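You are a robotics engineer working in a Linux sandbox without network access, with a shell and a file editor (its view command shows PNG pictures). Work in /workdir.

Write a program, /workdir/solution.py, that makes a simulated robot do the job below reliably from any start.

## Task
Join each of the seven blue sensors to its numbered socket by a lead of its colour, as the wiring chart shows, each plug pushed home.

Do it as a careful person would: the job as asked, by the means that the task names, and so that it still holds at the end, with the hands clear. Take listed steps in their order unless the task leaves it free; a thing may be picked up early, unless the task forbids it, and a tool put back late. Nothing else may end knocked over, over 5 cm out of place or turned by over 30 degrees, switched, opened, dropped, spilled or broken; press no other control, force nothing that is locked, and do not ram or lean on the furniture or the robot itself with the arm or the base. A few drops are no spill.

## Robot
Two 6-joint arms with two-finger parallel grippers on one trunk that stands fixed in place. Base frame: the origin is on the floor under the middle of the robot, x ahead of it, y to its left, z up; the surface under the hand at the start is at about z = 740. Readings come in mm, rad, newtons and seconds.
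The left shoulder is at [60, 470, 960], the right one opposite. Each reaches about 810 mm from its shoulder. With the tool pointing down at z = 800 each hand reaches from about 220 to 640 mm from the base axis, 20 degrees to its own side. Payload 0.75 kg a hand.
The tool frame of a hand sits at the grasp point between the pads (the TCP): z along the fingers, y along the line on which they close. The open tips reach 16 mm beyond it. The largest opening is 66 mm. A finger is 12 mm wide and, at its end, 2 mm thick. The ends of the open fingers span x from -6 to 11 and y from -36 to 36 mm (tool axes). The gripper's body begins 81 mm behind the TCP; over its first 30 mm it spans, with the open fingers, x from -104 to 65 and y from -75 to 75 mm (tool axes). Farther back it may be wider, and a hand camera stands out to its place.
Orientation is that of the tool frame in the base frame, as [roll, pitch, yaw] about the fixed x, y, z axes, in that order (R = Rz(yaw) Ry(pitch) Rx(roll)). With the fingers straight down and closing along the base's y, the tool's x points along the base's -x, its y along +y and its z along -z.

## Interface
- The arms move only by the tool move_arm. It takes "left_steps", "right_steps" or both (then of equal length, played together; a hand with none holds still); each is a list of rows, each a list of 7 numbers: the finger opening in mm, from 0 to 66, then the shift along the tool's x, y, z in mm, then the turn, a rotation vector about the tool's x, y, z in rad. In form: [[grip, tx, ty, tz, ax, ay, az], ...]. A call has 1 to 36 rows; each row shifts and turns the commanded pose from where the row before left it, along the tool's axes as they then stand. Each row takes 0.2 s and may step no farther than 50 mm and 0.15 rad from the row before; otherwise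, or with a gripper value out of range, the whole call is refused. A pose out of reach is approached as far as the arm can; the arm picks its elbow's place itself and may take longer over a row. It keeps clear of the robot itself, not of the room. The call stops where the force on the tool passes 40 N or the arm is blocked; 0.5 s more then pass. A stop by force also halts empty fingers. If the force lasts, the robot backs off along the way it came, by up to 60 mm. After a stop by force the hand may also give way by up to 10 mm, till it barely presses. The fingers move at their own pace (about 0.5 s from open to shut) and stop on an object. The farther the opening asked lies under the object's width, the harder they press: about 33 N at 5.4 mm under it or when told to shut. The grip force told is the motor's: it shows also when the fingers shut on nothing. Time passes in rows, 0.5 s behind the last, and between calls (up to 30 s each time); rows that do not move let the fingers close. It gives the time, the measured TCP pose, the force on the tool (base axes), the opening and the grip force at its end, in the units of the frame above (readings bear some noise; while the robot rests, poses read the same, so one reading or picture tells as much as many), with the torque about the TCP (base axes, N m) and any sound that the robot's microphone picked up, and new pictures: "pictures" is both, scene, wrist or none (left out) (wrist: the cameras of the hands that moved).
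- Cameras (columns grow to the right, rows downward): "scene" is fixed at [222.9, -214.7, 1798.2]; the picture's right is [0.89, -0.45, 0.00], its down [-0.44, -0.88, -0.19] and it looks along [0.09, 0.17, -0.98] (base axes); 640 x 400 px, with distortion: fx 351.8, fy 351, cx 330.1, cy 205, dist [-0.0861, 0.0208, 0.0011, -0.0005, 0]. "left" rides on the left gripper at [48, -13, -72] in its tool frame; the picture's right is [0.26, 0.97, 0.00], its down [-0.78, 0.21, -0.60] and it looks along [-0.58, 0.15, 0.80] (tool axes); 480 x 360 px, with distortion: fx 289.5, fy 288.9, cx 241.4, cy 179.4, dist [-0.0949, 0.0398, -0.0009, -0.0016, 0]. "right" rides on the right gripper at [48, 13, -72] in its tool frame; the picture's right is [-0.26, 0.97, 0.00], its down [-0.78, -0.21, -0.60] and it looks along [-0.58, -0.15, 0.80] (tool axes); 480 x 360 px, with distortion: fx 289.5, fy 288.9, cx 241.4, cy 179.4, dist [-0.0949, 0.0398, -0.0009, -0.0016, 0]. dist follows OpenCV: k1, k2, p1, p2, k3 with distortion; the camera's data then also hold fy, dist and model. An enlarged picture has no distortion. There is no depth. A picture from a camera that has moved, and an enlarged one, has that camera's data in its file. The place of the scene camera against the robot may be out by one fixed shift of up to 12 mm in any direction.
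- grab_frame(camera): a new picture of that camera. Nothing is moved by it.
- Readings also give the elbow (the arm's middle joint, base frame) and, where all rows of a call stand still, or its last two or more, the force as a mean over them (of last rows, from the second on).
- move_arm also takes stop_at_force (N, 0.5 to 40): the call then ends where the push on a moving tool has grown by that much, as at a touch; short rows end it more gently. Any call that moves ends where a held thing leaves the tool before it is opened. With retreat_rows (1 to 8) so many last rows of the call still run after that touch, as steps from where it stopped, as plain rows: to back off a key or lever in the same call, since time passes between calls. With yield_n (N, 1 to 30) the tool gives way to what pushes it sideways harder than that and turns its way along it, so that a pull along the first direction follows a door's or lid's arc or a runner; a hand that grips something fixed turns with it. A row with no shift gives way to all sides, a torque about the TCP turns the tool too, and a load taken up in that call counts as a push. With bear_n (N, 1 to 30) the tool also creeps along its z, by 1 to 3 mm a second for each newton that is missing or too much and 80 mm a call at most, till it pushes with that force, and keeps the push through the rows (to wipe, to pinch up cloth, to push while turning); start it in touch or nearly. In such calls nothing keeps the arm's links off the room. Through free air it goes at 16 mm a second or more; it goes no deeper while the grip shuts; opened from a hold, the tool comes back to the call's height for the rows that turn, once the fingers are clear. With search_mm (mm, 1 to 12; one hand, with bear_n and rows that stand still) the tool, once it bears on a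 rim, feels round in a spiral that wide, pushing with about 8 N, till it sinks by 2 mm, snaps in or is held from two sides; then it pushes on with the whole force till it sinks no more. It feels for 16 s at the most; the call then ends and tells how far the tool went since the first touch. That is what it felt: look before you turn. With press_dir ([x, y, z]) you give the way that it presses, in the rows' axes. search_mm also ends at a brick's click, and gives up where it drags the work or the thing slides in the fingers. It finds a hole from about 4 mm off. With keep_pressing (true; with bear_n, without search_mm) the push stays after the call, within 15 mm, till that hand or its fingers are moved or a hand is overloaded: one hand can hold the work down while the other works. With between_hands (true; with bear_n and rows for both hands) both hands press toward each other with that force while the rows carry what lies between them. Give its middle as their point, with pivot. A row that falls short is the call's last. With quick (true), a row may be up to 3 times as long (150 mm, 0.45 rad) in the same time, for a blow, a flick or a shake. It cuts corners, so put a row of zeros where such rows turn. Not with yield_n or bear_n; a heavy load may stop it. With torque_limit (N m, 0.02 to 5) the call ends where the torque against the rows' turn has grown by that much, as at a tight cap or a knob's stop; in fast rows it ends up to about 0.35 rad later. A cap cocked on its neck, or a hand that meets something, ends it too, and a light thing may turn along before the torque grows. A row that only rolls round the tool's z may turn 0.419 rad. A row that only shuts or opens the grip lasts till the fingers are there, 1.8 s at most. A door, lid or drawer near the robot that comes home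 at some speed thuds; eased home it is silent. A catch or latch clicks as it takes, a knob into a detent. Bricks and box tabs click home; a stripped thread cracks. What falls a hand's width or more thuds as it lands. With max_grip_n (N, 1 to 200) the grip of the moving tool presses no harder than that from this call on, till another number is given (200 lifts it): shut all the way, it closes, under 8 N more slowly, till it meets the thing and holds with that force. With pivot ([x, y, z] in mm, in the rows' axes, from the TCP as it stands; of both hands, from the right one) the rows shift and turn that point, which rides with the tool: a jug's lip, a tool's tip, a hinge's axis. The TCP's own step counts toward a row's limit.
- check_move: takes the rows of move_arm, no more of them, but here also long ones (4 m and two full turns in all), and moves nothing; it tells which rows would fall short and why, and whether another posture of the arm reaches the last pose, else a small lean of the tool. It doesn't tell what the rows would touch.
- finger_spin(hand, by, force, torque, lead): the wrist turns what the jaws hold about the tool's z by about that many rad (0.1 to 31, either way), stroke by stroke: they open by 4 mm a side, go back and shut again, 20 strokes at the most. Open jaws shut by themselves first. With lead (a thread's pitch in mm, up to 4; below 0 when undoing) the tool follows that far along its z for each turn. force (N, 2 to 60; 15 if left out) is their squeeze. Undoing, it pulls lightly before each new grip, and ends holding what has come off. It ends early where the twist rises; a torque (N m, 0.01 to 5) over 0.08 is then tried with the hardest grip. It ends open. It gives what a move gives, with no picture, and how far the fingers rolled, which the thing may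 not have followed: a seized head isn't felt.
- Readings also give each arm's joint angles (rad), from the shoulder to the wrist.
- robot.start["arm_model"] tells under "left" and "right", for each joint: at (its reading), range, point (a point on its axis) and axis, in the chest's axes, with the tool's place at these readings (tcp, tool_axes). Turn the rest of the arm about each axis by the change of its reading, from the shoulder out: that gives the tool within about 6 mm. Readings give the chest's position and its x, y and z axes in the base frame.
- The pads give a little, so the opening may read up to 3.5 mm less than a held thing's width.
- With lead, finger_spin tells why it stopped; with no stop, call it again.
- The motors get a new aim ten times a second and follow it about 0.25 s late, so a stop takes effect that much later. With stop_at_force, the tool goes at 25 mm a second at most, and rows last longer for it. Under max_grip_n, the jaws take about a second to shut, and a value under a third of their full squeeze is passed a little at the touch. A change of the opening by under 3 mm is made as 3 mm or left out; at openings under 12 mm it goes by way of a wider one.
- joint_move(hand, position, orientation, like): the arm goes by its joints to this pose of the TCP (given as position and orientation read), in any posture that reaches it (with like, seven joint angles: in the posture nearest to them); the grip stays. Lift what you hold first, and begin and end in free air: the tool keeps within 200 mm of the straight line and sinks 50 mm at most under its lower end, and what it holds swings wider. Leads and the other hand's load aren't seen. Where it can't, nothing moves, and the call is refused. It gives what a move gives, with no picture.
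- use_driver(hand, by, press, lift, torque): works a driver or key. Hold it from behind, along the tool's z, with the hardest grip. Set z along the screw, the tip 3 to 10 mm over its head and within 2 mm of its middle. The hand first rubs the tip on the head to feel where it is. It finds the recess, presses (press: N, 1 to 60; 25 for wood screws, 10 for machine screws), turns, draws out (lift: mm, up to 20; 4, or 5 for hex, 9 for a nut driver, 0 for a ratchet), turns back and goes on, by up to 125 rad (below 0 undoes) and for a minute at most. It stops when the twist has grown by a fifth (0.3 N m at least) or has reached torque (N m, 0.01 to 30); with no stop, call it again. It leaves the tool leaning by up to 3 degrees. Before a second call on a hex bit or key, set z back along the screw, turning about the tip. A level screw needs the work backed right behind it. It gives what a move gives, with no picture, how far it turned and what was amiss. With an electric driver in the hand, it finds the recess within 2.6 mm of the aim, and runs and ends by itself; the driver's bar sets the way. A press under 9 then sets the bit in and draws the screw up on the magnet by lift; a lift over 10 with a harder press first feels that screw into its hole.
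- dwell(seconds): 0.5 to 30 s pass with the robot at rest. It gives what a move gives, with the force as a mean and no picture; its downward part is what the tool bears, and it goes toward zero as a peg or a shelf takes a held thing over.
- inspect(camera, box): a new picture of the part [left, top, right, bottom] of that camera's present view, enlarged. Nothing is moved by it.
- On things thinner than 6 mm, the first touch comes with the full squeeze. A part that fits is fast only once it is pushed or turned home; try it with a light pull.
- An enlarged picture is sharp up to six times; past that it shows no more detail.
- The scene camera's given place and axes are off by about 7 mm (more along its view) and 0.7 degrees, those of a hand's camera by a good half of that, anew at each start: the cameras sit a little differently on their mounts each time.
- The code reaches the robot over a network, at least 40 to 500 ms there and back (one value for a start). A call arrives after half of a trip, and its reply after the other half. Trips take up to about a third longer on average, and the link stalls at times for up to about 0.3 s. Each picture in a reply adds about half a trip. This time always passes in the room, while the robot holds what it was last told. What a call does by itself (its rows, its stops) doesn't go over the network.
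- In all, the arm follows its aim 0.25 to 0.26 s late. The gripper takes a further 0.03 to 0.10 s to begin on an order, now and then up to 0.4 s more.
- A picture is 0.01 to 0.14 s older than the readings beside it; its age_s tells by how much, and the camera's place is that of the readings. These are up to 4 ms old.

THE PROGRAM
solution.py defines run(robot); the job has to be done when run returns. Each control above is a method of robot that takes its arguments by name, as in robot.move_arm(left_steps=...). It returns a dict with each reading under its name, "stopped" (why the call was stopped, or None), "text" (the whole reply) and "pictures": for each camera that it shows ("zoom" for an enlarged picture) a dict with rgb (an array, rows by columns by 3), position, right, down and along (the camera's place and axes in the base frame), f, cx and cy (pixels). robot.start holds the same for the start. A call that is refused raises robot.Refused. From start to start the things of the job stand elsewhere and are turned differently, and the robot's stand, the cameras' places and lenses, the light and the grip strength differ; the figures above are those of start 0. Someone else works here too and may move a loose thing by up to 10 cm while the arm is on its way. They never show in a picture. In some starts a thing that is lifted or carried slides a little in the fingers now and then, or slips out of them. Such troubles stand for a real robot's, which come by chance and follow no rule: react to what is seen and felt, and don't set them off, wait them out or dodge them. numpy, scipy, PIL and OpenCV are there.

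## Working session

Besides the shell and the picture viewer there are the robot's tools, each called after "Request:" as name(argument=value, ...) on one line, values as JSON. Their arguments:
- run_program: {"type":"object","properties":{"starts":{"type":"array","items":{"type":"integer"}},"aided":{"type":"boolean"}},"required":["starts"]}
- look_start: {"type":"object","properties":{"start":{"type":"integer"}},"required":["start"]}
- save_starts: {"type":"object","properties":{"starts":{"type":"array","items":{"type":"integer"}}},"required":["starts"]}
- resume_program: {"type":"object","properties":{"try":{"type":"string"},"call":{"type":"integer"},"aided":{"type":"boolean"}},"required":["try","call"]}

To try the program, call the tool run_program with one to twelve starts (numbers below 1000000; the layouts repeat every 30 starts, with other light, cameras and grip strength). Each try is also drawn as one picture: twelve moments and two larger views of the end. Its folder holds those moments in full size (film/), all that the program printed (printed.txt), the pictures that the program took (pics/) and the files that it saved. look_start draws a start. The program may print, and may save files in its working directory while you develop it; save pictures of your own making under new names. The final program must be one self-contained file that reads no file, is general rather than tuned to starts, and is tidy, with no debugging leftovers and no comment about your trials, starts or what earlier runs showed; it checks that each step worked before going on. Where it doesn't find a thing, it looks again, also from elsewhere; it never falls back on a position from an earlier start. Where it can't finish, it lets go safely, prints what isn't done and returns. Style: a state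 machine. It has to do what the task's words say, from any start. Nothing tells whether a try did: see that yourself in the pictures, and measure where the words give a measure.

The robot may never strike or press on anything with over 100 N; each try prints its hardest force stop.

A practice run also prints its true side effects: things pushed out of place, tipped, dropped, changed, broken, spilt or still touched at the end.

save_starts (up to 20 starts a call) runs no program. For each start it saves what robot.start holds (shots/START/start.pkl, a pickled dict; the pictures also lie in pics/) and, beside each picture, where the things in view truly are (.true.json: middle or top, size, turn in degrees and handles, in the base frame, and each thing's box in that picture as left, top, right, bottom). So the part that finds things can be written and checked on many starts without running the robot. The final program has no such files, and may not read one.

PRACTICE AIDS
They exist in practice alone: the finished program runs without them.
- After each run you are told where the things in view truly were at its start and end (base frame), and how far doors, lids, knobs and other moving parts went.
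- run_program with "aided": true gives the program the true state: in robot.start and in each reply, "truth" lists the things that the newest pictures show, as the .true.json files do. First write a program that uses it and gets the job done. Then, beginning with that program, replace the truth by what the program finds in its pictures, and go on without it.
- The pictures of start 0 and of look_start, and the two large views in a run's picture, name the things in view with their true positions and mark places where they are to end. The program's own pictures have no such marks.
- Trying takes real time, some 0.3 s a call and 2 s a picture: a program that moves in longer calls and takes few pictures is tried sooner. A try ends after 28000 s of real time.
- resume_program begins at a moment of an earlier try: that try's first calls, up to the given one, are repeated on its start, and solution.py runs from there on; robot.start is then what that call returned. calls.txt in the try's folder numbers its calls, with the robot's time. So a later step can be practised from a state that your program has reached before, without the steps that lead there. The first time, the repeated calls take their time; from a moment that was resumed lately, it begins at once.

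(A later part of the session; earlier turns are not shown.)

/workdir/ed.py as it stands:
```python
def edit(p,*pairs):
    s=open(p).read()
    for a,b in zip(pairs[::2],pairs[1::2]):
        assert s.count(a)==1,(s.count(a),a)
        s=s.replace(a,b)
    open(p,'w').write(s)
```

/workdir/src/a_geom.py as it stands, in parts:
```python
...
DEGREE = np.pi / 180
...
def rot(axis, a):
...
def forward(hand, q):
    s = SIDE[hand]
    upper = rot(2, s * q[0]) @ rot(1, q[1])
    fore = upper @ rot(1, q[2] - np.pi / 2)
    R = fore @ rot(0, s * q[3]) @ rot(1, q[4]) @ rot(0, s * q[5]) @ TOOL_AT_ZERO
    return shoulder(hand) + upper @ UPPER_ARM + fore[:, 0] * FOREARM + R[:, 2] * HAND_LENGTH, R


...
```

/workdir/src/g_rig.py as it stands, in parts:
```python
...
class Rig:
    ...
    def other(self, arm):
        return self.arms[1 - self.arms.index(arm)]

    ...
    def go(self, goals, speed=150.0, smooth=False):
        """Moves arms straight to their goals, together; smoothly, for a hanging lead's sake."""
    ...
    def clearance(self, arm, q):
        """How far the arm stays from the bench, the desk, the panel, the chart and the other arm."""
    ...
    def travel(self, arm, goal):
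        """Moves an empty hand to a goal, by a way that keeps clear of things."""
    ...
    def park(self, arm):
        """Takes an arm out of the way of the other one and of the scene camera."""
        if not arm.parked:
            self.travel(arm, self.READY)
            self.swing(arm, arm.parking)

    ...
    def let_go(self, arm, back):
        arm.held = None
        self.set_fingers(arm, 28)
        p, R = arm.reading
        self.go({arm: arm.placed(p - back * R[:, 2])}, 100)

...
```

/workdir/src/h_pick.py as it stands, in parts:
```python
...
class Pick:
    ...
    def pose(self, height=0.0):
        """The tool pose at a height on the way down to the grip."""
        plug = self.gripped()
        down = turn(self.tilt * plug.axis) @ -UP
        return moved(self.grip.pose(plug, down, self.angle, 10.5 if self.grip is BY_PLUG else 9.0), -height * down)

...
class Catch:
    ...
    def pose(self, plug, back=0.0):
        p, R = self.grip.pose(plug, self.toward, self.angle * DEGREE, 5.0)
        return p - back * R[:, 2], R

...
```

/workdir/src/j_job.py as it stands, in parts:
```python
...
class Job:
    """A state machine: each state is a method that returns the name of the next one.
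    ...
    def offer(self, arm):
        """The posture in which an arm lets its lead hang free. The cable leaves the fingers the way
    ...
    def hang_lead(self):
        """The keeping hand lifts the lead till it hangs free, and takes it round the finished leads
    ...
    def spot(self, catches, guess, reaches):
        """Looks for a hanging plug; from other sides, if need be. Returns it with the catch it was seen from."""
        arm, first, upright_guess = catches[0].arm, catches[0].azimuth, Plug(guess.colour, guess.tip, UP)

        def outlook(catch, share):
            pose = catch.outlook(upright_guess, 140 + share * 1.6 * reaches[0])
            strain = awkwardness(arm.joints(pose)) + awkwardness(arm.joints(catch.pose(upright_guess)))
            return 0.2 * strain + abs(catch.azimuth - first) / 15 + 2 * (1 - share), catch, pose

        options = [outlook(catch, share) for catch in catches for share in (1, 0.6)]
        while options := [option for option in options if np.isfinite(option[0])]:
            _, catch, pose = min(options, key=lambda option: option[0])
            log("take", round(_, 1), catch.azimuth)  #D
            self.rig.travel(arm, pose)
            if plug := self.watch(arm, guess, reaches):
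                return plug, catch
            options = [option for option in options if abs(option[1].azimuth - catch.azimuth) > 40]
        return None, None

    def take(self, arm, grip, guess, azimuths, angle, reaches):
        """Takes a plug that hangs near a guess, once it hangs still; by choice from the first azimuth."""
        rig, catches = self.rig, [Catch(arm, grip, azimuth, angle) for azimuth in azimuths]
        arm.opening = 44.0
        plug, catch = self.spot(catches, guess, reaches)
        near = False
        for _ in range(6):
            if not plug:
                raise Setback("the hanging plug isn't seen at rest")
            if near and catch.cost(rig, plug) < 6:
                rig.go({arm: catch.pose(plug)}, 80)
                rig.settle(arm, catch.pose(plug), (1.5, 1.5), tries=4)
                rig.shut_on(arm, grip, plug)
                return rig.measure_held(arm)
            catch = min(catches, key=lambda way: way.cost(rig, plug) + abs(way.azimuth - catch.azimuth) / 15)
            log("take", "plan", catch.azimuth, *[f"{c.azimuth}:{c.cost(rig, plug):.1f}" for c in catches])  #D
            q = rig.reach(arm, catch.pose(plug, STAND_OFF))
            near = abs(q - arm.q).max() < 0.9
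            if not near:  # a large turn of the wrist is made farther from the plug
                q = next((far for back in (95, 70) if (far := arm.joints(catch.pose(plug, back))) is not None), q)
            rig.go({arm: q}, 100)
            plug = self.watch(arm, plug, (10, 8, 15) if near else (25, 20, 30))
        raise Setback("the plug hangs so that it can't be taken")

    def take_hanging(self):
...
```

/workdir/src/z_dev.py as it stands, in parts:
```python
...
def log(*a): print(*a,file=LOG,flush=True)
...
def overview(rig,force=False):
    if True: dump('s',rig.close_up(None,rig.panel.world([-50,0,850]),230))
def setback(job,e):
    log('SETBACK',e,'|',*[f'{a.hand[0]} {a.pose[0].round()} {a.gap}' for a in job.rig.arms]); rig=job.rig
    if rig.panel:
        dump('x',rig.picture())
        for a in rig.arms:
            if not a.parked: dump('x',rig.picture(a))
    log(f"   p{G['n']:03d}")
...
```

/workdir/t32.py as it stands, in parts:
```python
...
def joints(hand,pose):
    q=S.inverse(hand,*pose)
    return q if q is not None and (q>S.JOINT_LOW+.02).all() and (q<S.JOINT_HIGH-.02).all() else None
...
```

```bash
cd /workdir && grep -E "^(==|take|watch|held|shut|SETB)" runs/074_start561/log.txt | cut -c1-150 | head -40; cat > src/zz_test.py <<'E'

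def _stress(self):
    rig=self.rig
    for end in range(2):
        keeper=self.keeper; arm=rig.other(keeper); p,R=forward(keeper.hand,self.offer(keeper))
        for sw in (40,0,-40,-80):
            Q=rot(2,keeper.side*sw*DEGREE); c=np.array([self.front,0,1270.]); q=keeper.joints((c+Q@(p-c),Q@R))
            if q is None or abs(q-self.offer(keeper))[3:].max()>2.5: log('TEST skip',sw); continue
            rig.go({keeper:q},60,smooth=True)
            for role in (arm,keeper):
                self.main=role; log('TEST',end,sw,'plug' if role is arm else 'cable')
                try:
                    self.keeper=keeper; self.take_hanging(); log('TEST ok',arm.gap,arm.q[3:],arm.q[3]+arm.q[5]); overview(rig)
                except Setback as e: setback(self,e)
                self.keeper=keeper
                rig.let_go(arm,70); rig.park(arm)
        if end==0:
            self.main=arm; rig.go({keeper:self.offer(keeper)},60,smooth=True); self.take_hanging(); self.keeper=arm; self.hang_lead()
    return None
_run=Job.run
def _r(self,state):
    Job.stress=_stress; _run(self,'stress')
Job.run=_r
E
./mk 0 073_start561 504
```

```text
== take_hanging t0#504
take 0.0 35
watch t868#507 [266.0 -28.2 937.0] [0.29 0.54 0.79] 0.82 [-63.9 -27.5 -331.6]
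watch t869#509 [266.0 -28.1 937.1] [0.30 0.54 0.79] 0.8 [-63.9 -27.4 -331.3]
take plan -10 35:13.4 20:6.4 50:19.1 5:1.4 65:20.4 -10:0.4 80:16.5 95:9.7 110:3.5
watch t876#511 [267.6 -28.7 934.8] [0.29 0.51 0.81] 0.93 [-62.7 -28.3 -333.2]
watch t877#513 [267.8 -28.9 934.9] [0.29 0.51 0.81] 0.93 [-62.5 -28.5 -333.1]
take plan -10 35:11.6 20:5.6 50:16.4 5:1.2 65:17.3 -10:0.2 80:13.9 95:8.0 110:2.7
watch t878#515 [266.8 -28.0 935.3] [0.28 0.52 0.81] 0.93 [-63.5 -27.6 -332.8]
watch t880#517 [266.9 -28.2 935.3] [0.28 0.52 0.81] 0.93 [-63.5 -27.8 -332.7]
shut right 13.2 [28.3 0.32 22.2] [-0.84 -0.00 -0.55]
held right 13.2 [28.5 0.86 22.6] [-0.85 -0.01 -0.53] 0.71
== hang_lead t885#523
== take_hanging t902#529
take 0.0 90
watch t908#531 [268.2 -0.97 961.4] [-0.26 -0.31 0.91] 0.97 [-62.9 -0.82 -308.9]
watch t910#533 [268.2 -1.27 961.4] [-0.26 -0.31 0.91] 0.98 [-62.9 -1.17 -308.9]
take plan 90 90:0.6 75:53.2 105:0.0 60:50.0 120:0.0 40:48.0 -10:45.2
watch t913#535 [266.7 -6.4 960.8] [-0.26 -0.34 0.90] 0.84 [-64.5 -6.4 -309.4]
watch t914#537 [269.9 -3.6 960.2] [-0.27 -0.35 0.90] 0.83 [-61.4 -3.5 -310.0]
watch t919#539 [269.2 -4.4 960.4] [-0.27 -0.35 0.90] 0.84 [-62.2 -4.3 -309.8]
shut left 2.5 [-61.1 -0.63 16.9] [0.98 -0.00 -0.17]
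== plug_sensor t922#542
held right 13.2 [28.7 0.87 22.0] [-0.84 0.00 -0.54] 0.81
held right 13.2 [29.0 0.77 22.1] [-0.84 0.00 -0.54] 0.6
runs/073_start561/c0504_take_hanging.ck
2210 solution.py
```

Request:
resume_program(try="073_start561", call=504)

```text
start 561: the program ran to its end; ended at 1167 s after 186 calls; force stops 0; side effects: io orange lead2 a is still touched; picture: runs/075_start561/film.png
truly, at the start (base frame, mm): yellow sensor lead middle [273.0, 403.0, 744.0]; yellow plug middle [213.0, 306.0, 747.0], turned -18.0 degrees; yellow plug middle [260.0, 284.0, 748.0], turned 35.0 degrees; yellow sensor lead middle [321.0, -313.0, 743.0]; yellow plug middle [274.0, -207.0, 747.0], turned -167.0 degrees; yellow plug middle [313.0, -197.0, 747.0], turned 15.0 degrees; orange sensor lead middle [280.0, 276.0, 745.0]; orange plug middle [231.0, 176.0, 747.0], turned 16.0 degrees; orange plug middle [268.0, 192.0, 747.0], turned -156.0 degrees; black sensor lead middle [395.0, -312.0, 743.0]; black plug middle [391.0, -196.0, 747.0], turned 172.0 degrees; black plug middle [430.0, -201.0, 747.0], turned -7.0 degrees; orange sensor lead middle [323.0, 375.0, 745.0]; orange plug middle [361.0, 271.0, 747.0], turned 33.0 degrees; orange plug middle [402.0, 284.0, 747.0], turned 35.0 degrees; black sensor lead middle [426.0, 382.0, 743.0]
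truly, at the end (base frame, mm): yellow sensor lead middle [449.0, 95.0, 886.0]; yellow plug middle [485.0, 182.0, 811.0], turned -82.0 degrees; yellow plug middle [369.0, 94.0, 797.0], turned -79.0 degrees; yellow sensor lead middle [321.0, -313.0, 743.0]; yellow plug middle [274.0, -207.0, 747.0], turned -167.0 degrees; yellow plug middle [313.0, -197.0, 747.0], turned 15.0 degrees; orange sensor lead middle [271.0, 23.0, 1153.0]; orange plug middle [318.0, -18.0, 1277.0], turned 52.0 degrees; orange plug middle [267.0, 37.0, 962.0], turned 13.0 degrees; black sensor lead middle [412.0, 57.0, 881.0]; black plug middle [485.0, 50.0, 811.0], turned 29.0 degrees; black plug middle [370.0, 138.0, 797.0], turned 136.0 degrees; orange sensor lead middle [437.0, 26.0, 904.0]; orange plug middle [369.0, 6.0, 797.0], turned 107.0 degrees; orange plug middle [485.0, 94.0, 811.0], turned -102.0 degrees; black sensor lead middle [426.0, 382.0, 743.0]
done [3, 2, 1, 0] t1167#690 240
```

```bash
cd /workdir && grep -E "^(TEST|take|watch|SETB|NOTE)" runs/075_start561/log.txt | awk '/^watch/{w=$0; next} {if(w!="" && $0 !~ /^take plan/) print w; else if(w!="") print w; w=""; print}' | cut -c1-140
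```

```text
TEST skip 40
TEST 0 0 plug
take 0.0 35
watch t874#510 [261.7 -20.6 937.9] [0.28 0.53 0.80] 0.88 [-62.5 -30.0 -334.0]
take plan 5 35:12.0 20:5.6 50:17.4 5:1.1 65:18.8 -10:0.8 80:15.5 95:9.2 110:3.3
watch t881#514 [262.1 -21.0 936.4] [0.28 0.52 0.81] 0.94 [-61.6 -30.5 -336.0]
take plan 5 35:11.5 20:5.4 50:16.6 5:1.1 65:17.8 -10:0.5 80:14.5 95:8.6 110:3.0
watch t884#518 [261.4 -20.5 936.8] [0.28 0.52 0.81] 0.91 [-62.1 -30.1 -336.0]
TEST ok 13.4 [-0.73 1.7 1.21] 0.4849608212784515
TEST 0 0 cable
take 0.0 90
watch t907#534 [262.4 -25.2 943.4] [0.29 0.56 0.78] 0.78 [-60.6 -35.4 -330.7]
take plan 90 90:0.0 75:0.1 105:0.0 60:47.1 120:0.0 40:45.7 -10:46.5
watch t914#538 [264.7 -24.5 947.7] [0.29 0.55 0.78] 0.74 [-58.3 -34.7 -326.6]
take plan 90 90:0.0 75:0.1 105:0.0 60:47.0 120:0.0 40:45.8 -10:46.6
watch t917#542 [264.5 -23.2 947.2] [0.29 0.56 0.78] 0.54 [-58.5 -33.4 -327.2]
TEST ok 3.1 [1.02 0.85 2.1] 3.0802828920648135
TEST 0 -40 plug
take 0.0 35
watch t946#557 [258.5 -21.1 941.3] [0.27 0.56 0.78] 0.7 [-47.3 -57.2 -334.0]
take plan 5 35:12.4 20:5.3 50:19.0 5:0.8 65:21.6 -10:1.2 80:18.7 95:12.0 110:5.0
watch t954#561 [259.5 -21.6 939.4] [0.30 0.56 0.77] 0.92 [-46.4 -57.7 -335.7]
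take plan 5 35:15.2 20:7.2 50:22.0 5:1.6 65:23.8 -10:inf 80:19.5 95:11.8 110:4.4
watch t957#565 [258.3 -21.1 940.0] [0.29 0.56 0.77] 0.94 [-47.5 -57.3 -335.1]
TEST ok 13.4 [-0.73 1.8 1.16] 0.4331688451112491
TEST 0 -40 cable
take 0.0 90
watch t978#578 [280.4 -31.2 943.4] [-0.15 0.61 0.78] 0.86 [-25.3 -67.3 -331.5]
take plan 90 90:0.2 75:52.0 105:0.3 60:49.9 120:0.1 40:48.7 -10:47.5
watch t986#582 [280.0 -28.1 941.6] [-0.15 0.63 0.76] 0.9 [-25.8 -64.3 -333.3]
take plan 90 90:0.4 75:51.7 105:0.5 60:49.9 120:0.2 40:48.8 -10:47.8
watch t989#586 [280.0 -28.6 942.7] [-0.15 0.63 0.76] 0.71 [-25.7 -64.7 -332.1]
TEST ok 2.2 [0.45 0.45 2.3] 2.7253608399180003
TEST skip -80
take 0.0 35
watch t1020#601 [279.9 -28.9 940.8] [-0.08 0.65 0.76] 0.72 [-50.0 -30.0 -329.6]
take plan 35 35:0.8 20:0.0 50:5.7 5:0.0 65:14.0 -10:0.0 80:22.4 95:26.5 110:23.8
watch t1026#605 [279.7 -29.9 939.7] [-0.11 0.64 0.76] 0.96 [-50.2 -31.1 -330.8]
take plan 35 35:0.3 20:0.0 50:4.2 5:0.0 65:11.7 -10:0.0 80:20.1 95:25.1 110:23.9
watch t1029#609 [278.2 -30.0 940.4] [-0.12 0.63 0.77] 0.94 [-51.7 -31.1 -330.1]
TEST skip 40
TEST 1 0 plug
take 0.0 35
watch t1063#624 [251.7 18.3 967.8] [-0.39 -0.15 0.91] 0.95 [-68.9 11.6 -311.2]
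take plan 35 35:0.0 20:0.0 50:0.0 5:0.0 65:0.2 -10:0.0 80:3.4 95:1.4 110:0.3
watch t1066#628 [251.1 18.7 967.8] [-0.40 -0.15 0.91] 0.96 [-69.6 12.2 -311.4]
TEST ok 13.4 [-1.6 0.97 1.8] 0.1731476771134941
TEST 1 0 cable
take 0.0 90
watch t1089#642 [253.9 24.8 971.5] [-0.40 -0.10 0.91] 0.89 [-66.6 19.0 -308.5]
take plan 90 90:0.0 75:inf 105:0.0 60:50.6 120:0.0 40:47.5 -10:42.4
watch t1093#646 [251.9 18.7 969.8] [-0.41 -0.14 0.90] 0.82 [-68.5 13.0 -310.2]
TEST ok 2.5 [2.4 0.54 0.12] 2.498150160545166
TEST 1 -40 plug
take 0.0 35
watch t1120#660 [270.8 31.4 959.4] [-0.34 0.11 0.93] 0.94 [-45.1 50.9 -314.6]
take plan 35 35:0.0 20:0.0 50:0.0 5:0.0 65:0.0 -10:0.0 80:inf 95:0.0 110:0.0
watch t1125#664 [268.9 32.4 959.4] [-0.35 0.12 0.93] 0.97 [-46.8 52.3 -315.1]
TEST ok 13.2 [-2.0 0.96 2.3] 0.375158099593043
TEST 1 -40 cable
take 0.0 90
watch t1148#677 [272.7 36.5 964.2] [-0.37 0.15 0.92] 0.79 [-42.3 57.5 -312.8]
take plan 90 90:0.0 75:0.0 105:0.0 60:50.4 120:0.0 40:45.4 -10:38.7
watch t1152#681 [271.5 32.4 962.5] [-0.36 0.13 0.92] 0.73 [-43.4 53.6 -314.9]
TEST ok 2.5 [2.3 1.06 0.04] 2.3874211693250302
TEST skip -80
```

```bash
cd /workdir && cat > src/zz_test.py <<'E'

_watch=Job.watch
def _w(self,arm,guess,reaches):
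    r=_watch(self,arm,guess,reaches)
    if G['miss']>0:
        G['miss']-=1; log('TEST forced miss; clearance',round(self.rig.clearance(arm,arm.q)),arm.q); overview(self.rig); return None
    return r
Job.watch=_w
def _stress(self):
    rig=self.rig
    for end in range(2):
        keeper=self.keeper; arm=rig.other(keeper)
        for miss in (1,2):
            for role in (arm,keeper):
                self.main=role; log('TEST',end,miss,'plug' if role is arm else 'cable'); G['miss']=miss
                try:
                    self.keeper=keeper; self.take_hanging(); log('TEST ok',arm.gap,arm.q[3:],arm.q[3]+arm.q[5])
                except Setback as e: setback(self,e)
                self.keeper=keeper
                rig.let_go(arm,70); rig.park(arm)
        if end==0:
            G['miss']=0
            self.main=keeper; self.take_hanging(); self.keeper=arm; self.hang_lead()
    return None
_run=Job.run
def _r(self,state):
    Job.stress=_stress; _run(self,'stress')
Job.run=_r
E
./mk 0 073_start561 504
```

```text
runs/073_start561/c0504_take_hanging.ck
2215 solution.py
```

Request:
resume_program(try="073_start561", call=504)

```text
start 561: the program ran to its end; ended at 1487 s after 333 calls; force stops 0; side effects: io orange lead2 is still touched; picture: runs/076_start561/film.png
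truly, at the start (base frame, mm): yellow sensor lead middle [273.0, 403.0, 744.0]; yellow plug middle [213.0, 306.0, 747.0], turned -18.0 degrees; yellow plug middle [260.0, 284.0, 748.0], turned 35.0 degrees; yellow sensor lead middle [321.0, -313.0, 743.0]; yellow plug middle [274.0, -207.0, 747.0], turned -167.0 degrees; yellow plug middle [313.0, -197.0, 747.0], turned 15.0 degrees; orange sensor lead middle [280.0, 276.0, 745.0]; orange plug middle [231.0, 176.0, 747.0], turned 16.0 degrees; orange plug middle [268.0, 192.0, 747.0], turned -156.0 degrees; black sensor lead middle [395.0, -312.0, 743.0]; black plug middle [391.0, -196.0, 747.0], turned 172.0 degrees; black plug middle [430.0, -201.0, 747.0], turned -7.0 degrees; orange sensor lead middle [323.0, 375.0, 745.0]; orange plug middle [361.0, 271.0, 747.0], turned 33.0 degrees; orange plug middle [402.0, 284.0, 747.0], turned 35.0 degrees; black sensor lead middle [426.0, 382.0, 743.0]
truly, at the end (base frame, mm): yellow sensor lead middle [449.0, 95.0, 886.0]; yellow plug middle [485.0, 182.0, 811.0], turned -82.0 degrees; yellow plug middle [369.0, 94.0, 797.0], turned -79.0 degrees; yellow sensor lead middle [321.0, -313.0, 743.0]; yellow plug middle [274.0, -207.0, 747.0], turned -167.0 degrees; yellow plug middle [313.0, -197.0, 747.0], turned 15.0 degrees; orange sensor lead middle [255.0, 27.0, 1143.0]; orange plug middle [191.0, 40.0, 1275.0], turned -108.0 degrees; orange plug middle [269.0, 21.0, 952.0], turned -125.0 degrees; black sensor lead middle [412.0, 57.0, 881.0]; black plug middle [485.0, 50.0, 811.0], turned 29.0 degrees; black plug middle [370.0, 138.0, 797.0], turned 136.0 degrees; orange sensor lead middle [437.0, 26.0, 904.0]; orange plug middle [369.0, 6.0, 797.0], turned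 107.0 degrees; orange plug middle [485.0, 94.0, 811.0], turned -102.0 degrees; black sensor lead middle [426.0, 382.0, 743.0]
done [3, 2, 1, 0] t1487#837 547
```

```bash
cd /workdir && grep -E "^(TEST|take|watch|SETB|NOTE)" runs/076_start561/log.txt | awk '/^watch/{w=$0; next} {if(w!="") print w; w=""; print}' | sed -E 's/(take plan [-0-9]+).*/\1/' | cut -c1-120
```

```text
TEST 0 1 plug
take 0.0 35
watch t869#509 [266.0 -28.1 937.0] [0.29 0.53 0.79] 0.8 [-63.9 -27.4 -331.4]
TEST forced miss; clearance 135 [1.7 -0.03 2.2 -1.23 0.86 1.9]
take 3.0 -10
watch t875#514 [267.6 -28.6 935.6] [0.31 0.51 0.81] 0.82 [-62.5 -27.8 -332.5]
take plan -10
watch t880#518 [266.7 -28.1 935.3] [0.28 0.52 0.81] 0.92 [-63.5 -27.7 -332.6]
TEST ok 13.2 [-0.79 1.9 1.29] 0.4979082659856108
TEST 0 1 cable
take 0.0 90
watch t919#539 [270.2 -33.3 938.0] [0.29 0.57 0.77] 0.92 [-60.0 -33.4 -330.5]
TEST forced miss; clearance 105 [0.54 0.07 2.4 2.0 1.09 0.60]
take 3.3 40
watch t936#545 [266.2 -33.4 938.5] [0.29 0.56 0.78] 0.92 [-63.9 -33.4 -330.2]
take plan 75
watch t948#550 [269.3 -30.7 938.9] [0.30 0.56 0.77] 0.83 [-60.9 -30.9 -330.0]
take plan 75
watch t951#554 [270.0 -30.7 941.1] [0.31 0.56 0.77] 0.56 [-60.2 -30.9 -327.7]
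TEST ok 2.2 [0.71 0.55 2.4] 3.152076571700783
TEST 0 2 plug
take 0.0 35
watch t974#566 [267.5 -29.7 936.5] [0.29 0.56 0.78] 0.77 [-62.7 -30.0 -332.5]
TEST forced miss; clearance 136 [1.7 -0.03 2.2 -1.24 0.86 1.9]
take 3.0 -10
watch t979#571 [267.7 -30.7 935.4] [0.33 0.54 0.77] 0.81 [-62.6 -31.0 -333.7]
TEST forced miss; clearance 133 [1.7 0.69 1.09 -0.90 1.7 1.9]
take 3.5 80
watch t1006#583 [267.7 -33.3 938.1] [0.29 0.55 0.78] 0.91 [-62.5 -33.6 -330.9]
take plan 110
watch t1013#587 [270.0 -33.0 939.6] [0.30 0.58 0.76] 0.53 [-60.3 -33.3 -329.5]
take plan 110
watch t1018#591 [269.2 -32.4 938.6] [0.30 0.57 0.77] 0.56 [-61.1 -32.8 -330.5]
TEST ok 13.4 [0.78 1.47 -1.05] -0.27437420678216573
TEST 0 2 cable
take 0.0 90
watch t1043#607 [269.1 -34.3 939.0] [0.31 0.56 0.77] 0.77 [-61.1 -34.6 -330.1]
TEST forced miss; clearance 106 [0.55 0.07 2.4 2.0 1.09 0.60]
take 3.3 40
watch t1060#613 [264.8 -34.0 939.2] [0.30 0.56 0.77] 0.83 [-65.4 -34.3 -330.0]
TEST forced miss; clearance 59 [1.7 0.04 2.4 -1.9 1.09 -0.60]
take 6.7 -10
watch t1068#620 [266.5 -32.6 935.9] [0.33 0.55 0.77] 0.69 [-63.7 -32.9 -333.2]
take plan 75
watch t1082#625 [269.2 -33.8 940.3] [0.31 0.56 0.77] 0.8 [-61.0 -34.1 -328.8]
take plan 75
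watch t1086#629 [269.8 -33.4 941.7] [0.31 0.56 0.77] 0.57 [-60.4 -33.7 -327.4]
TEST ok 2.2 [0.70 0.56 2.4] 3.1486105821149093
take 0.0 90
watch t1112#644 [269.0 -35.3 939.0] [0.31 0.55 0.77] 0.81 [-61.2 -35.6 -330.1]
take plan 90
watch t1118#648 [271.4 -35.1 944.1] [0.31 0.54 0.78] 0.79 [-58.8 -35.4 -325.1]
take plan 90
watch t1121#652 [271.3 -33.9 943.7] [0.32 0.55 0.77] 0.57 [-58.9 -34.2 -325.4]
TEST 1 1 plug
take 0.0 35
watch t1148#665 [279.1 9.3 956.9] [0.39 0.12 0.91] 0.9 [43.1 8.8 -309.4]
TEST forced miss; clearance 130 [1.7 -0.03 2.2 -1.26 0.86 1.9]
take 3.0 -10
watch t1152#670 [279.5 11.3 956.4] [0.39 0.13 0.91] 0.9 [43.7 10.4 -309.8]
take plan 20
watch t1158#674 [278.6 12.7 957.5] [0.41 0.11 0.91] 0.9 [42.8 11.8 -308.7]
take plan 20
watch t1161#678 [278.6 12.8 957.2] [0.40 0.12 0.91] 0.88 [42.8 11.9 -308.9]
TEST ok 13.2 [-0.60 0.64 1.38] 0.786402779913281
TEST 1 1 cable
take 0.0 90
watch t1183#691 [280.4 14.6 957.6] [0.39 0.11 0.91] 0.96 [44.5 13.5 -308.2]
TEST forced miss; clearance 99 [0.53 0.07 2.4 2.0 1.11 0.56]
take 3.3 40
watch t1224#707 [283.0 16.9 957.8] [0.38 0.10 0.92] 0.96 [47.3 15.8 -308.0]
take plan 60
watch t1242#712 [279.5 15.5 958.6] [0.39 0.12 0.91] 0.75 [43.7 14.3 -307.2]
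take plan 60
watch t1245#716 [279.6 14.9 958.1] [0.39 0.12 0.91] 0.89 [43.9 13.7 -307.7]
TEST ok 2.5 [3.0 0.55 0.52] 3.5072017493177743
TEST 1 2 plug
take 0.0 35
watch t1269#728 [277.0 13.4 955.0] [0.36 0.09 0.93] 0.91 [41.2 12.2 -310.7]
TEST forced miss; clearance 130 [1.7 -0.03 2.2 -1.26 0.87 1.9]
take 3.0 -10
watch t1273#733 [277.9 12.6 954.1] [0.36 0.10 0.93] 0.9 [42.2 11.4 -311.6]
TEST forced miss; clearance 97 [1.7 0.67 1.13 -0.89 1.7 1.9]
take 3.4 80
watch t1338#761 [278.3 15.3 955.1] [0.35 0.08 0.94] 0.84 [42.6 14.0 -310.6]
take plan 80
watch t1341#765 [278.7 14.5 955.2] [0.35 0.09 0.93] 0.94 [42.9 13.2 -310.5]
TEST ok 13.2 [1.6 0.62 -1.6] -0.006524199473270542
TEST 1 2 cable
take 0.0 90
watch t1363#778 [279.1 14.3 955.4] [0.35 0.08 0.93] 0.96 [43.3 13.0 -310.3]
TEST forced miss; clearance 98 [0.53 0.07 2.4 2.0 1.12 0.55]
take 3.3 40
watch t1414#798 [280.5 11.0 955.5] [0.35 0.09 0.93] 0.99 [44.8 9.8 -310.2]
TEST forced miss; clearance 53 [1.7 0.04 2.5 -1.9 1.10 -0.62]
take 6.7 -10
watch t1419#803 [276.4 12.8 955.1] [0.37 0.10 0.92] 0.86 [40.6 11.6 -310.6]
take plan 75
watch t1469#824 [274.9 16.0 955.4] [0.35 0.09 0.93] 0.92 [39.2 14.8 -310.3]
take plan 75
watch t1472#828 [280.9 15.8 956.4] [0.34 0.09 0.94] 0.81 [45.1 14.6 -309.3]
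TEST ok 2.5 [2.5 0.78 0.74] 3.2581841495224064
```

```bash
cd /workdir && python3 - <<'E'
from ed import edit
edit('src/j_job.py','''            near = abs(q - arm.q).max() < 0.9
            if not near:  # a large turn of the wrist is made farther from the plug
                q = next((far for back in (95, 70) if (far := arm.joints(catch.pose(plug, back))) is not None), q)
            rig.go({arm: q}, 100)
''','''            turning = abs(q - arm.q).max()
            near = turning < 0.9
            if turning > 2:  # the larger the wrist's turn, the farther from the lead it is made
                rig.travel(arm, rig.READY)
            if not near:
                q = next((far for back in (95, 70) if (far := arm.joints(catch.pose(plug, back))) is not None), q)
            rig.go({arm: q}, 100)
''','''            options = [option for option in options if abs(option[1].azimuth - catch.azimuth) > 40]
''','''            if options := [option for option in options if abs(option[1].azimuth - catch.azimuth) > 40]:
                self.rig.travel(arm, self.rig.READY)
''','''        options = [outlook(catch, share) for catch in catches for share in (1, 0.6)]
        while options := [option for option in options if np.isfinite(option[0])]:
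''','''        options = [option for catch in catches for share in (1, 0.6) if (option := outlook(catch, share))[0] < np.inf]
        while options:
''')
E
sed -i 's/for end in range(2):/for end in range(1):/; s/if end==0:/if 0:/' src/zz_test.py; ./mk 0 073_start561 504; grep -n "def spot" -A52 src/j_job.py
```

```text
runs/073_start561/c0504_take_hanging.ck
2219 solution.py
300:    def spot(self, catches, guess, reaches):
301-        """Looks for a hanging plug; from other sides, if need be. Returns it with the catch it was seen from."""
302-        arm, first, upright_guess = catches[0].arm, catches[0].azimuth, Plug(guess.colour, guess.tip, UP)
303-
304-        def outlook(catch, share):
305-            pose = catch.outlook(upright_guess, 140 + share * 1.6 * reaches[0])
306-            strain = awkwardness(arm.joints(pose)) + awkwardness(arm.joints(catch.pose(upright_guess)))
307-            return 0.2 * strain + abs(catch.azimuth - first) / 15 + 2 * (1 - share), catch, pose
308-
309-        options = [option for catch in catches for share in (1, 0.6) if (option := outlook(catch, share))[0] < np.inf]
310-        while options:
311-            _, catch, pose = min(options, key=lambda option: option[0])
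312-            log("take", round(_, 1), catch.azimuth)  #D
313-            self.rig.travel(arm, pose)
314-            if plug := self.watch(arm, guess, reaches):
315-                return plug, catch
316-            if options := [option for option in options if abs(option[1].azimuth - catch.azimuth) > 40]:
317-                self.rig.travel(arm, self.rig.READY)
318-        return None, None
319-
320-    def take(self, arm, grip, guess, azimuths, angle, reaches):
321-        """Takes a plug that hangs near a guess, once it hangs still; by choice from the first azimuth."""
322-        rig, catches = self.rig, [Catch(arm, grip, azimuth, angle) for azimuth in azimuths]
323-        arm.opening = 44.0
324-        plug, catch = self.spot(catches, guess, reaches)
325-        near = False
326-        for _ in range(6):
327-            if not plug:
328-                raise Setback("the hanging plug isn't seen at rest")
329-            if near and catch.cost(rig, plug) < 6:
330-                rig.go({arm: catch.pose(plug)}, 80)
331-                rig.settle(arm, catch.pose(plug), (1.5, 1.5), tries=4)
332-                rig.shut_on(arm, grip, plug)
333-                return rig.measure_held(arm)
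334-            catch = min(catches, key=lambda way: way.cost(rig, plug) + abs(way.azimuth - catch.azimuth) / 15)
335-            log("take", "plan", catch.azimuth, *[f"{c.azimuth}:{c.cost(rig, plug):.1f}" for c in catches])  #D
336-            q = rig.reach(arm, catch.pose(plug, STAND_OFF))
337-            turning = abs(q - arm.q).max()
338-            near = turning < 0.9
339-            if turning > 2:  # the larger the wrist's turn, the farther from the lead it is made
340-                rig.travel(arm, rig.READY)
341-            if not near:
342-                q = next((far for back in (95, 70) if (far := arm.joints(catch.pose(plug, back))) is not None), q)
343-            rig.go({arm: q}, 100)
344-            plug = self.watch(arm, plug, (10, 8, 15) if near else (25, 20, 30))
345-        raise Setback("the plug hangs so that it can't be taken")
346-
347-    def take_hanging(self):
348-        keeper, arm = self.keeper, self.rig.other(self.keeper)
349-        top = keeper.held.carried(keeper.pose)
350-        guess = Plug(top.colour, np.r_[top.at(keeper.grip.place + 50)[:2], keeper.pose[0][2] - CABLE_LENGTH], UP)
351-        if arm is self.main:
352-            self.take(arm, BY_PLUG, guess, (35, 20, 50, 5, 65, -10, 80, 95, 110), 57, (55, 35, 50))
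```

Request:
resume_program(try="073_start561", call=504)

```text
start 561: the program ran to its end; ended at 1169 s after 156 calls; force stops 0; side effects: io orange lead2 b is still touched; picture: runs/077_start561/film.png
truly, at the start (base frame, mm): yellow sensor lead middle [273.0, 403.0, 744.0]; yellow plug middle [213.0, 306.0, 747.0], turned -18.0 degrees; yellow plug middle [260.0, 284.0, 748.0], turned 35.0 degrees; yellow sensor lead middle [321.0, -313.0, 743.0]; yellow plug middle [274.0, -207.0, 747.0], turned -167.0 degrees; yellow plug middle [313.0, -197.0, 747.0], turned 15.0 degrees; orange sensor lead middle [280.0, 276.0, 745.0]; orange plug middle [231.0, 176.0, 747.0], turned 16.0 degrees; orange plug middle [268.0, 192.0, 747.0], turned -156.0 degrees; black sensor lead middle [395.0, -312.0, 743.0]; black plug middle [391.0, -196.0, 747.0], turned 172.0 degrees; black plug middle [430.0, -201.0, 747.0], turned -7.0 degrees; orange sensor lead middle [323.0, 375.0, 745.0]; orange plug middle [361.0, 271.0, 747.0], turned 33.0 degrees; orange plug middle [402.0, 284.0, 747.0], turned 35.0 degrees; black sensor lead middle [426.0, 382.0, 743.0]
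truly, at the end (base frame, mm): yellow sensor lead middle [449.0, 95.0, 886.0]; yellow plug middle [485.0, 182.0, 811.0], turned -82.0 degrees; yellow sensor lead middle [321.0, -313.0, 743.0]; yellow plug middle [274.0, -207.0, 747.0], turned -167.0 degrees; yellow plug middle [313.0, -197.0, 747.0], turned 15.0 degrees; orange sensor lead middle [279.0, -7.0, 1123.0]; orange plug middle [334.0, -1.0, 1263.0], turned -95.0 degrees; black sensor lead middle [412.0, 57.0, 881.0]; black plug middle [485.0, 50.0, 811.0], turned 29.0 degrees; orange sensor lead middle [437.0, 26.0, 904.0]; orange plug middle [369.0, 6.0, 797.0], turned 107.0 degrees; orange plug middle [485.0, 94.0, 811.0], turned -102.0 degrees; black sensor lead middle [426.0, 382.0, 743.0]; black plug middle [473.0, 277.0, 747.0], turned 33.0 degrees; black plug middle [506.0, 299.0, 747.0], turned -145.0 degrees; yellow sensor lead middle [430.0, 169.0, 913.0]
done [3, 2, 1, 0] t1169#660 234
```

```bash
cd /workdir && grep -E "^(TEST|take|watch|SETB|NOTE)" runs/077_start561/log.txt | awk '/^watch/{w=$0; n++; next} {if(w!="") print n, w; w=""; n=0; print}' | sed -E 's/(take plan [-0-9]+).*/\1/' | cut -c1-100; rm src/zz_test.py; ./mk final; awk 'length>120' solution.py | wc -l; python3 -c "import solution; print('ok')"; python3 -m pyflakes solution.py 2>&1 | head; grep -n -E "log\(|dump\(|snap\(|keep\(|overview|checkpoint" solution.py; rm -rf old/src078; cp -r src old/src078; cp solution.py old/final_078.py
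```

```text
TEST 0 1 plug
take 0.0 35
2 watch t869#509 [266.0 -28.1 937.1] [0.30 0.54 0.79] 0.79 [-63.9 -27.4 -331.4]
TEST forced miss; clearance 135 [1.7 -0.03 2.2 -1.23 0.86 1.9]
take 3.0 -10
2 watch t881#515 [267.7 -28.6 935.6] [0.31 0.51 0.81] 0.8 [-62.6 -28.0 -332.3]
take plan -10
2 watch t886#519 [266.8 -28.2 935.3] [0.28 0.52 0.81] 0.93 [-63.4 -27.8 -332.8]
TEST ok 13.2 [-0.79 1.9 1.30] 0.5033679857747919
TEST 0 1 cable
take 0.0 90
5 watch t924#540 [270.0 -31.4 937.8] [0.30 0.56 0.77] 0.92 [-60.2 -31.4 -330.9]
TEST forced miss; clearance 105 [0.54 0.07 2.4 2.0 1.09 0.60]
take 3.3 40
2 watch t939#546 [265.8 -31.8 938.6] [0.29 0.55 0.78] 0.94 [-64.4 -31.8 -330.1]
take plan 75
2 watch t958#553 [269.5 -29.7 938.7] [0.30 0.56 0.77] 0.82 [-60.7 -29.8 -330.1]
take plan 75
2 watch t961#557 [270.2 -29.9 940.8] [0.31 0.55 0.78] 0.55 [-60.0 -30.0 -328.0]
TEST ok 2.2 [0.72 0.55 2.4] 3.150292089847474
TEST 0 2 plug
take 0.0 35
2 watch t985#570 [267.8 -29.6 936.2] [0.29 0.55 0.78] 0.74 [-62.3 -29.8 -332.8]
TEST forced miss; clearance 135 [1.7 -0.02 2.2 -1.24 0.86 1.9]
take 3.0 -10
2 watch t997#576 [269.0 -31.1 935.0] [0.36 0.53 0.77] 0.82 [-61.2 -31.3 -333.9]
TEST forced miss; clearance 132 [1.7 0.69 1.09 -0.89 1.7 1.9]
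take 3.5 80
2 watch t1008#582 [267.9 -33.6 938.2] [0.30 0.55 0.78] 0.9 [-62.3 -33.7 -330.8]
take plan 110
2 watch t1015#586 [269.7 -32.9 938.8] [0.29 0.59 0.75] 0.54 [-60.5 -33.1 -330.2]
take plan 110
2 watch t1019#590 [269.2 -32.7 938.2] [0.30 0.57 0.76] 0.57 [-61.0 -32.8 -330.7]
TEST ok 13.4 [0.78 1.47 -1.05] -0.27350768661774805
TEST 0 2 cable
take 0.0 90
2 watch t1042#605 [271.1 -32.8 938.1] [0.29 0.57 0.77] 0.85 [-59.1 -33.0 -330.9]
TEST forced miss; clearance 107 [0.55 0.07 2.4 2.0 1.09 0.60]
take 3.3 40
2 watch t1057#611 [267.1 -32.8 938.3] [0.31 0.56 0.77] 0.83 [-63.1 -33.0 -330.7]
TEST forced miss; clearance 55 [1.7 0.05 2.4 -1.9 1.09 -0.60]
take 6.7 -10
7 watch t1105#628 [328.9 -48.0 900.3] [0.04 0.36 0.93] 0.21 [-1.29 -48.1 -368.6]
take plan 75
5 watch t1144#643 [271.5 -33.6 940.3] [0.29 0.61 0.74] 0.67 [-58.7 -33.9 -328.7]
take plan 75
2 watch t1151#647 [270.8 -31.2 939.2] [0.30 0.56 0.77] 0.79 [-59.4 -31.5 -329.9]
take plan 75
2 watch t1154#651 [271.3 -31.4 941.0] [0.31 0.55 0.78] 0.58 [-58.9 -31.6 -328.0]
TEST ok 2.2 [0.72 0.54 2.4] 3.1480224930312946
2092 solution.py
0
ok
python3.13: No module named pyflakes
756:    image = np.log(cv2.GaussianBlur(view.rgb[..., 0].astype(np.float32), (0, 0), 0.8) + 5)
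```

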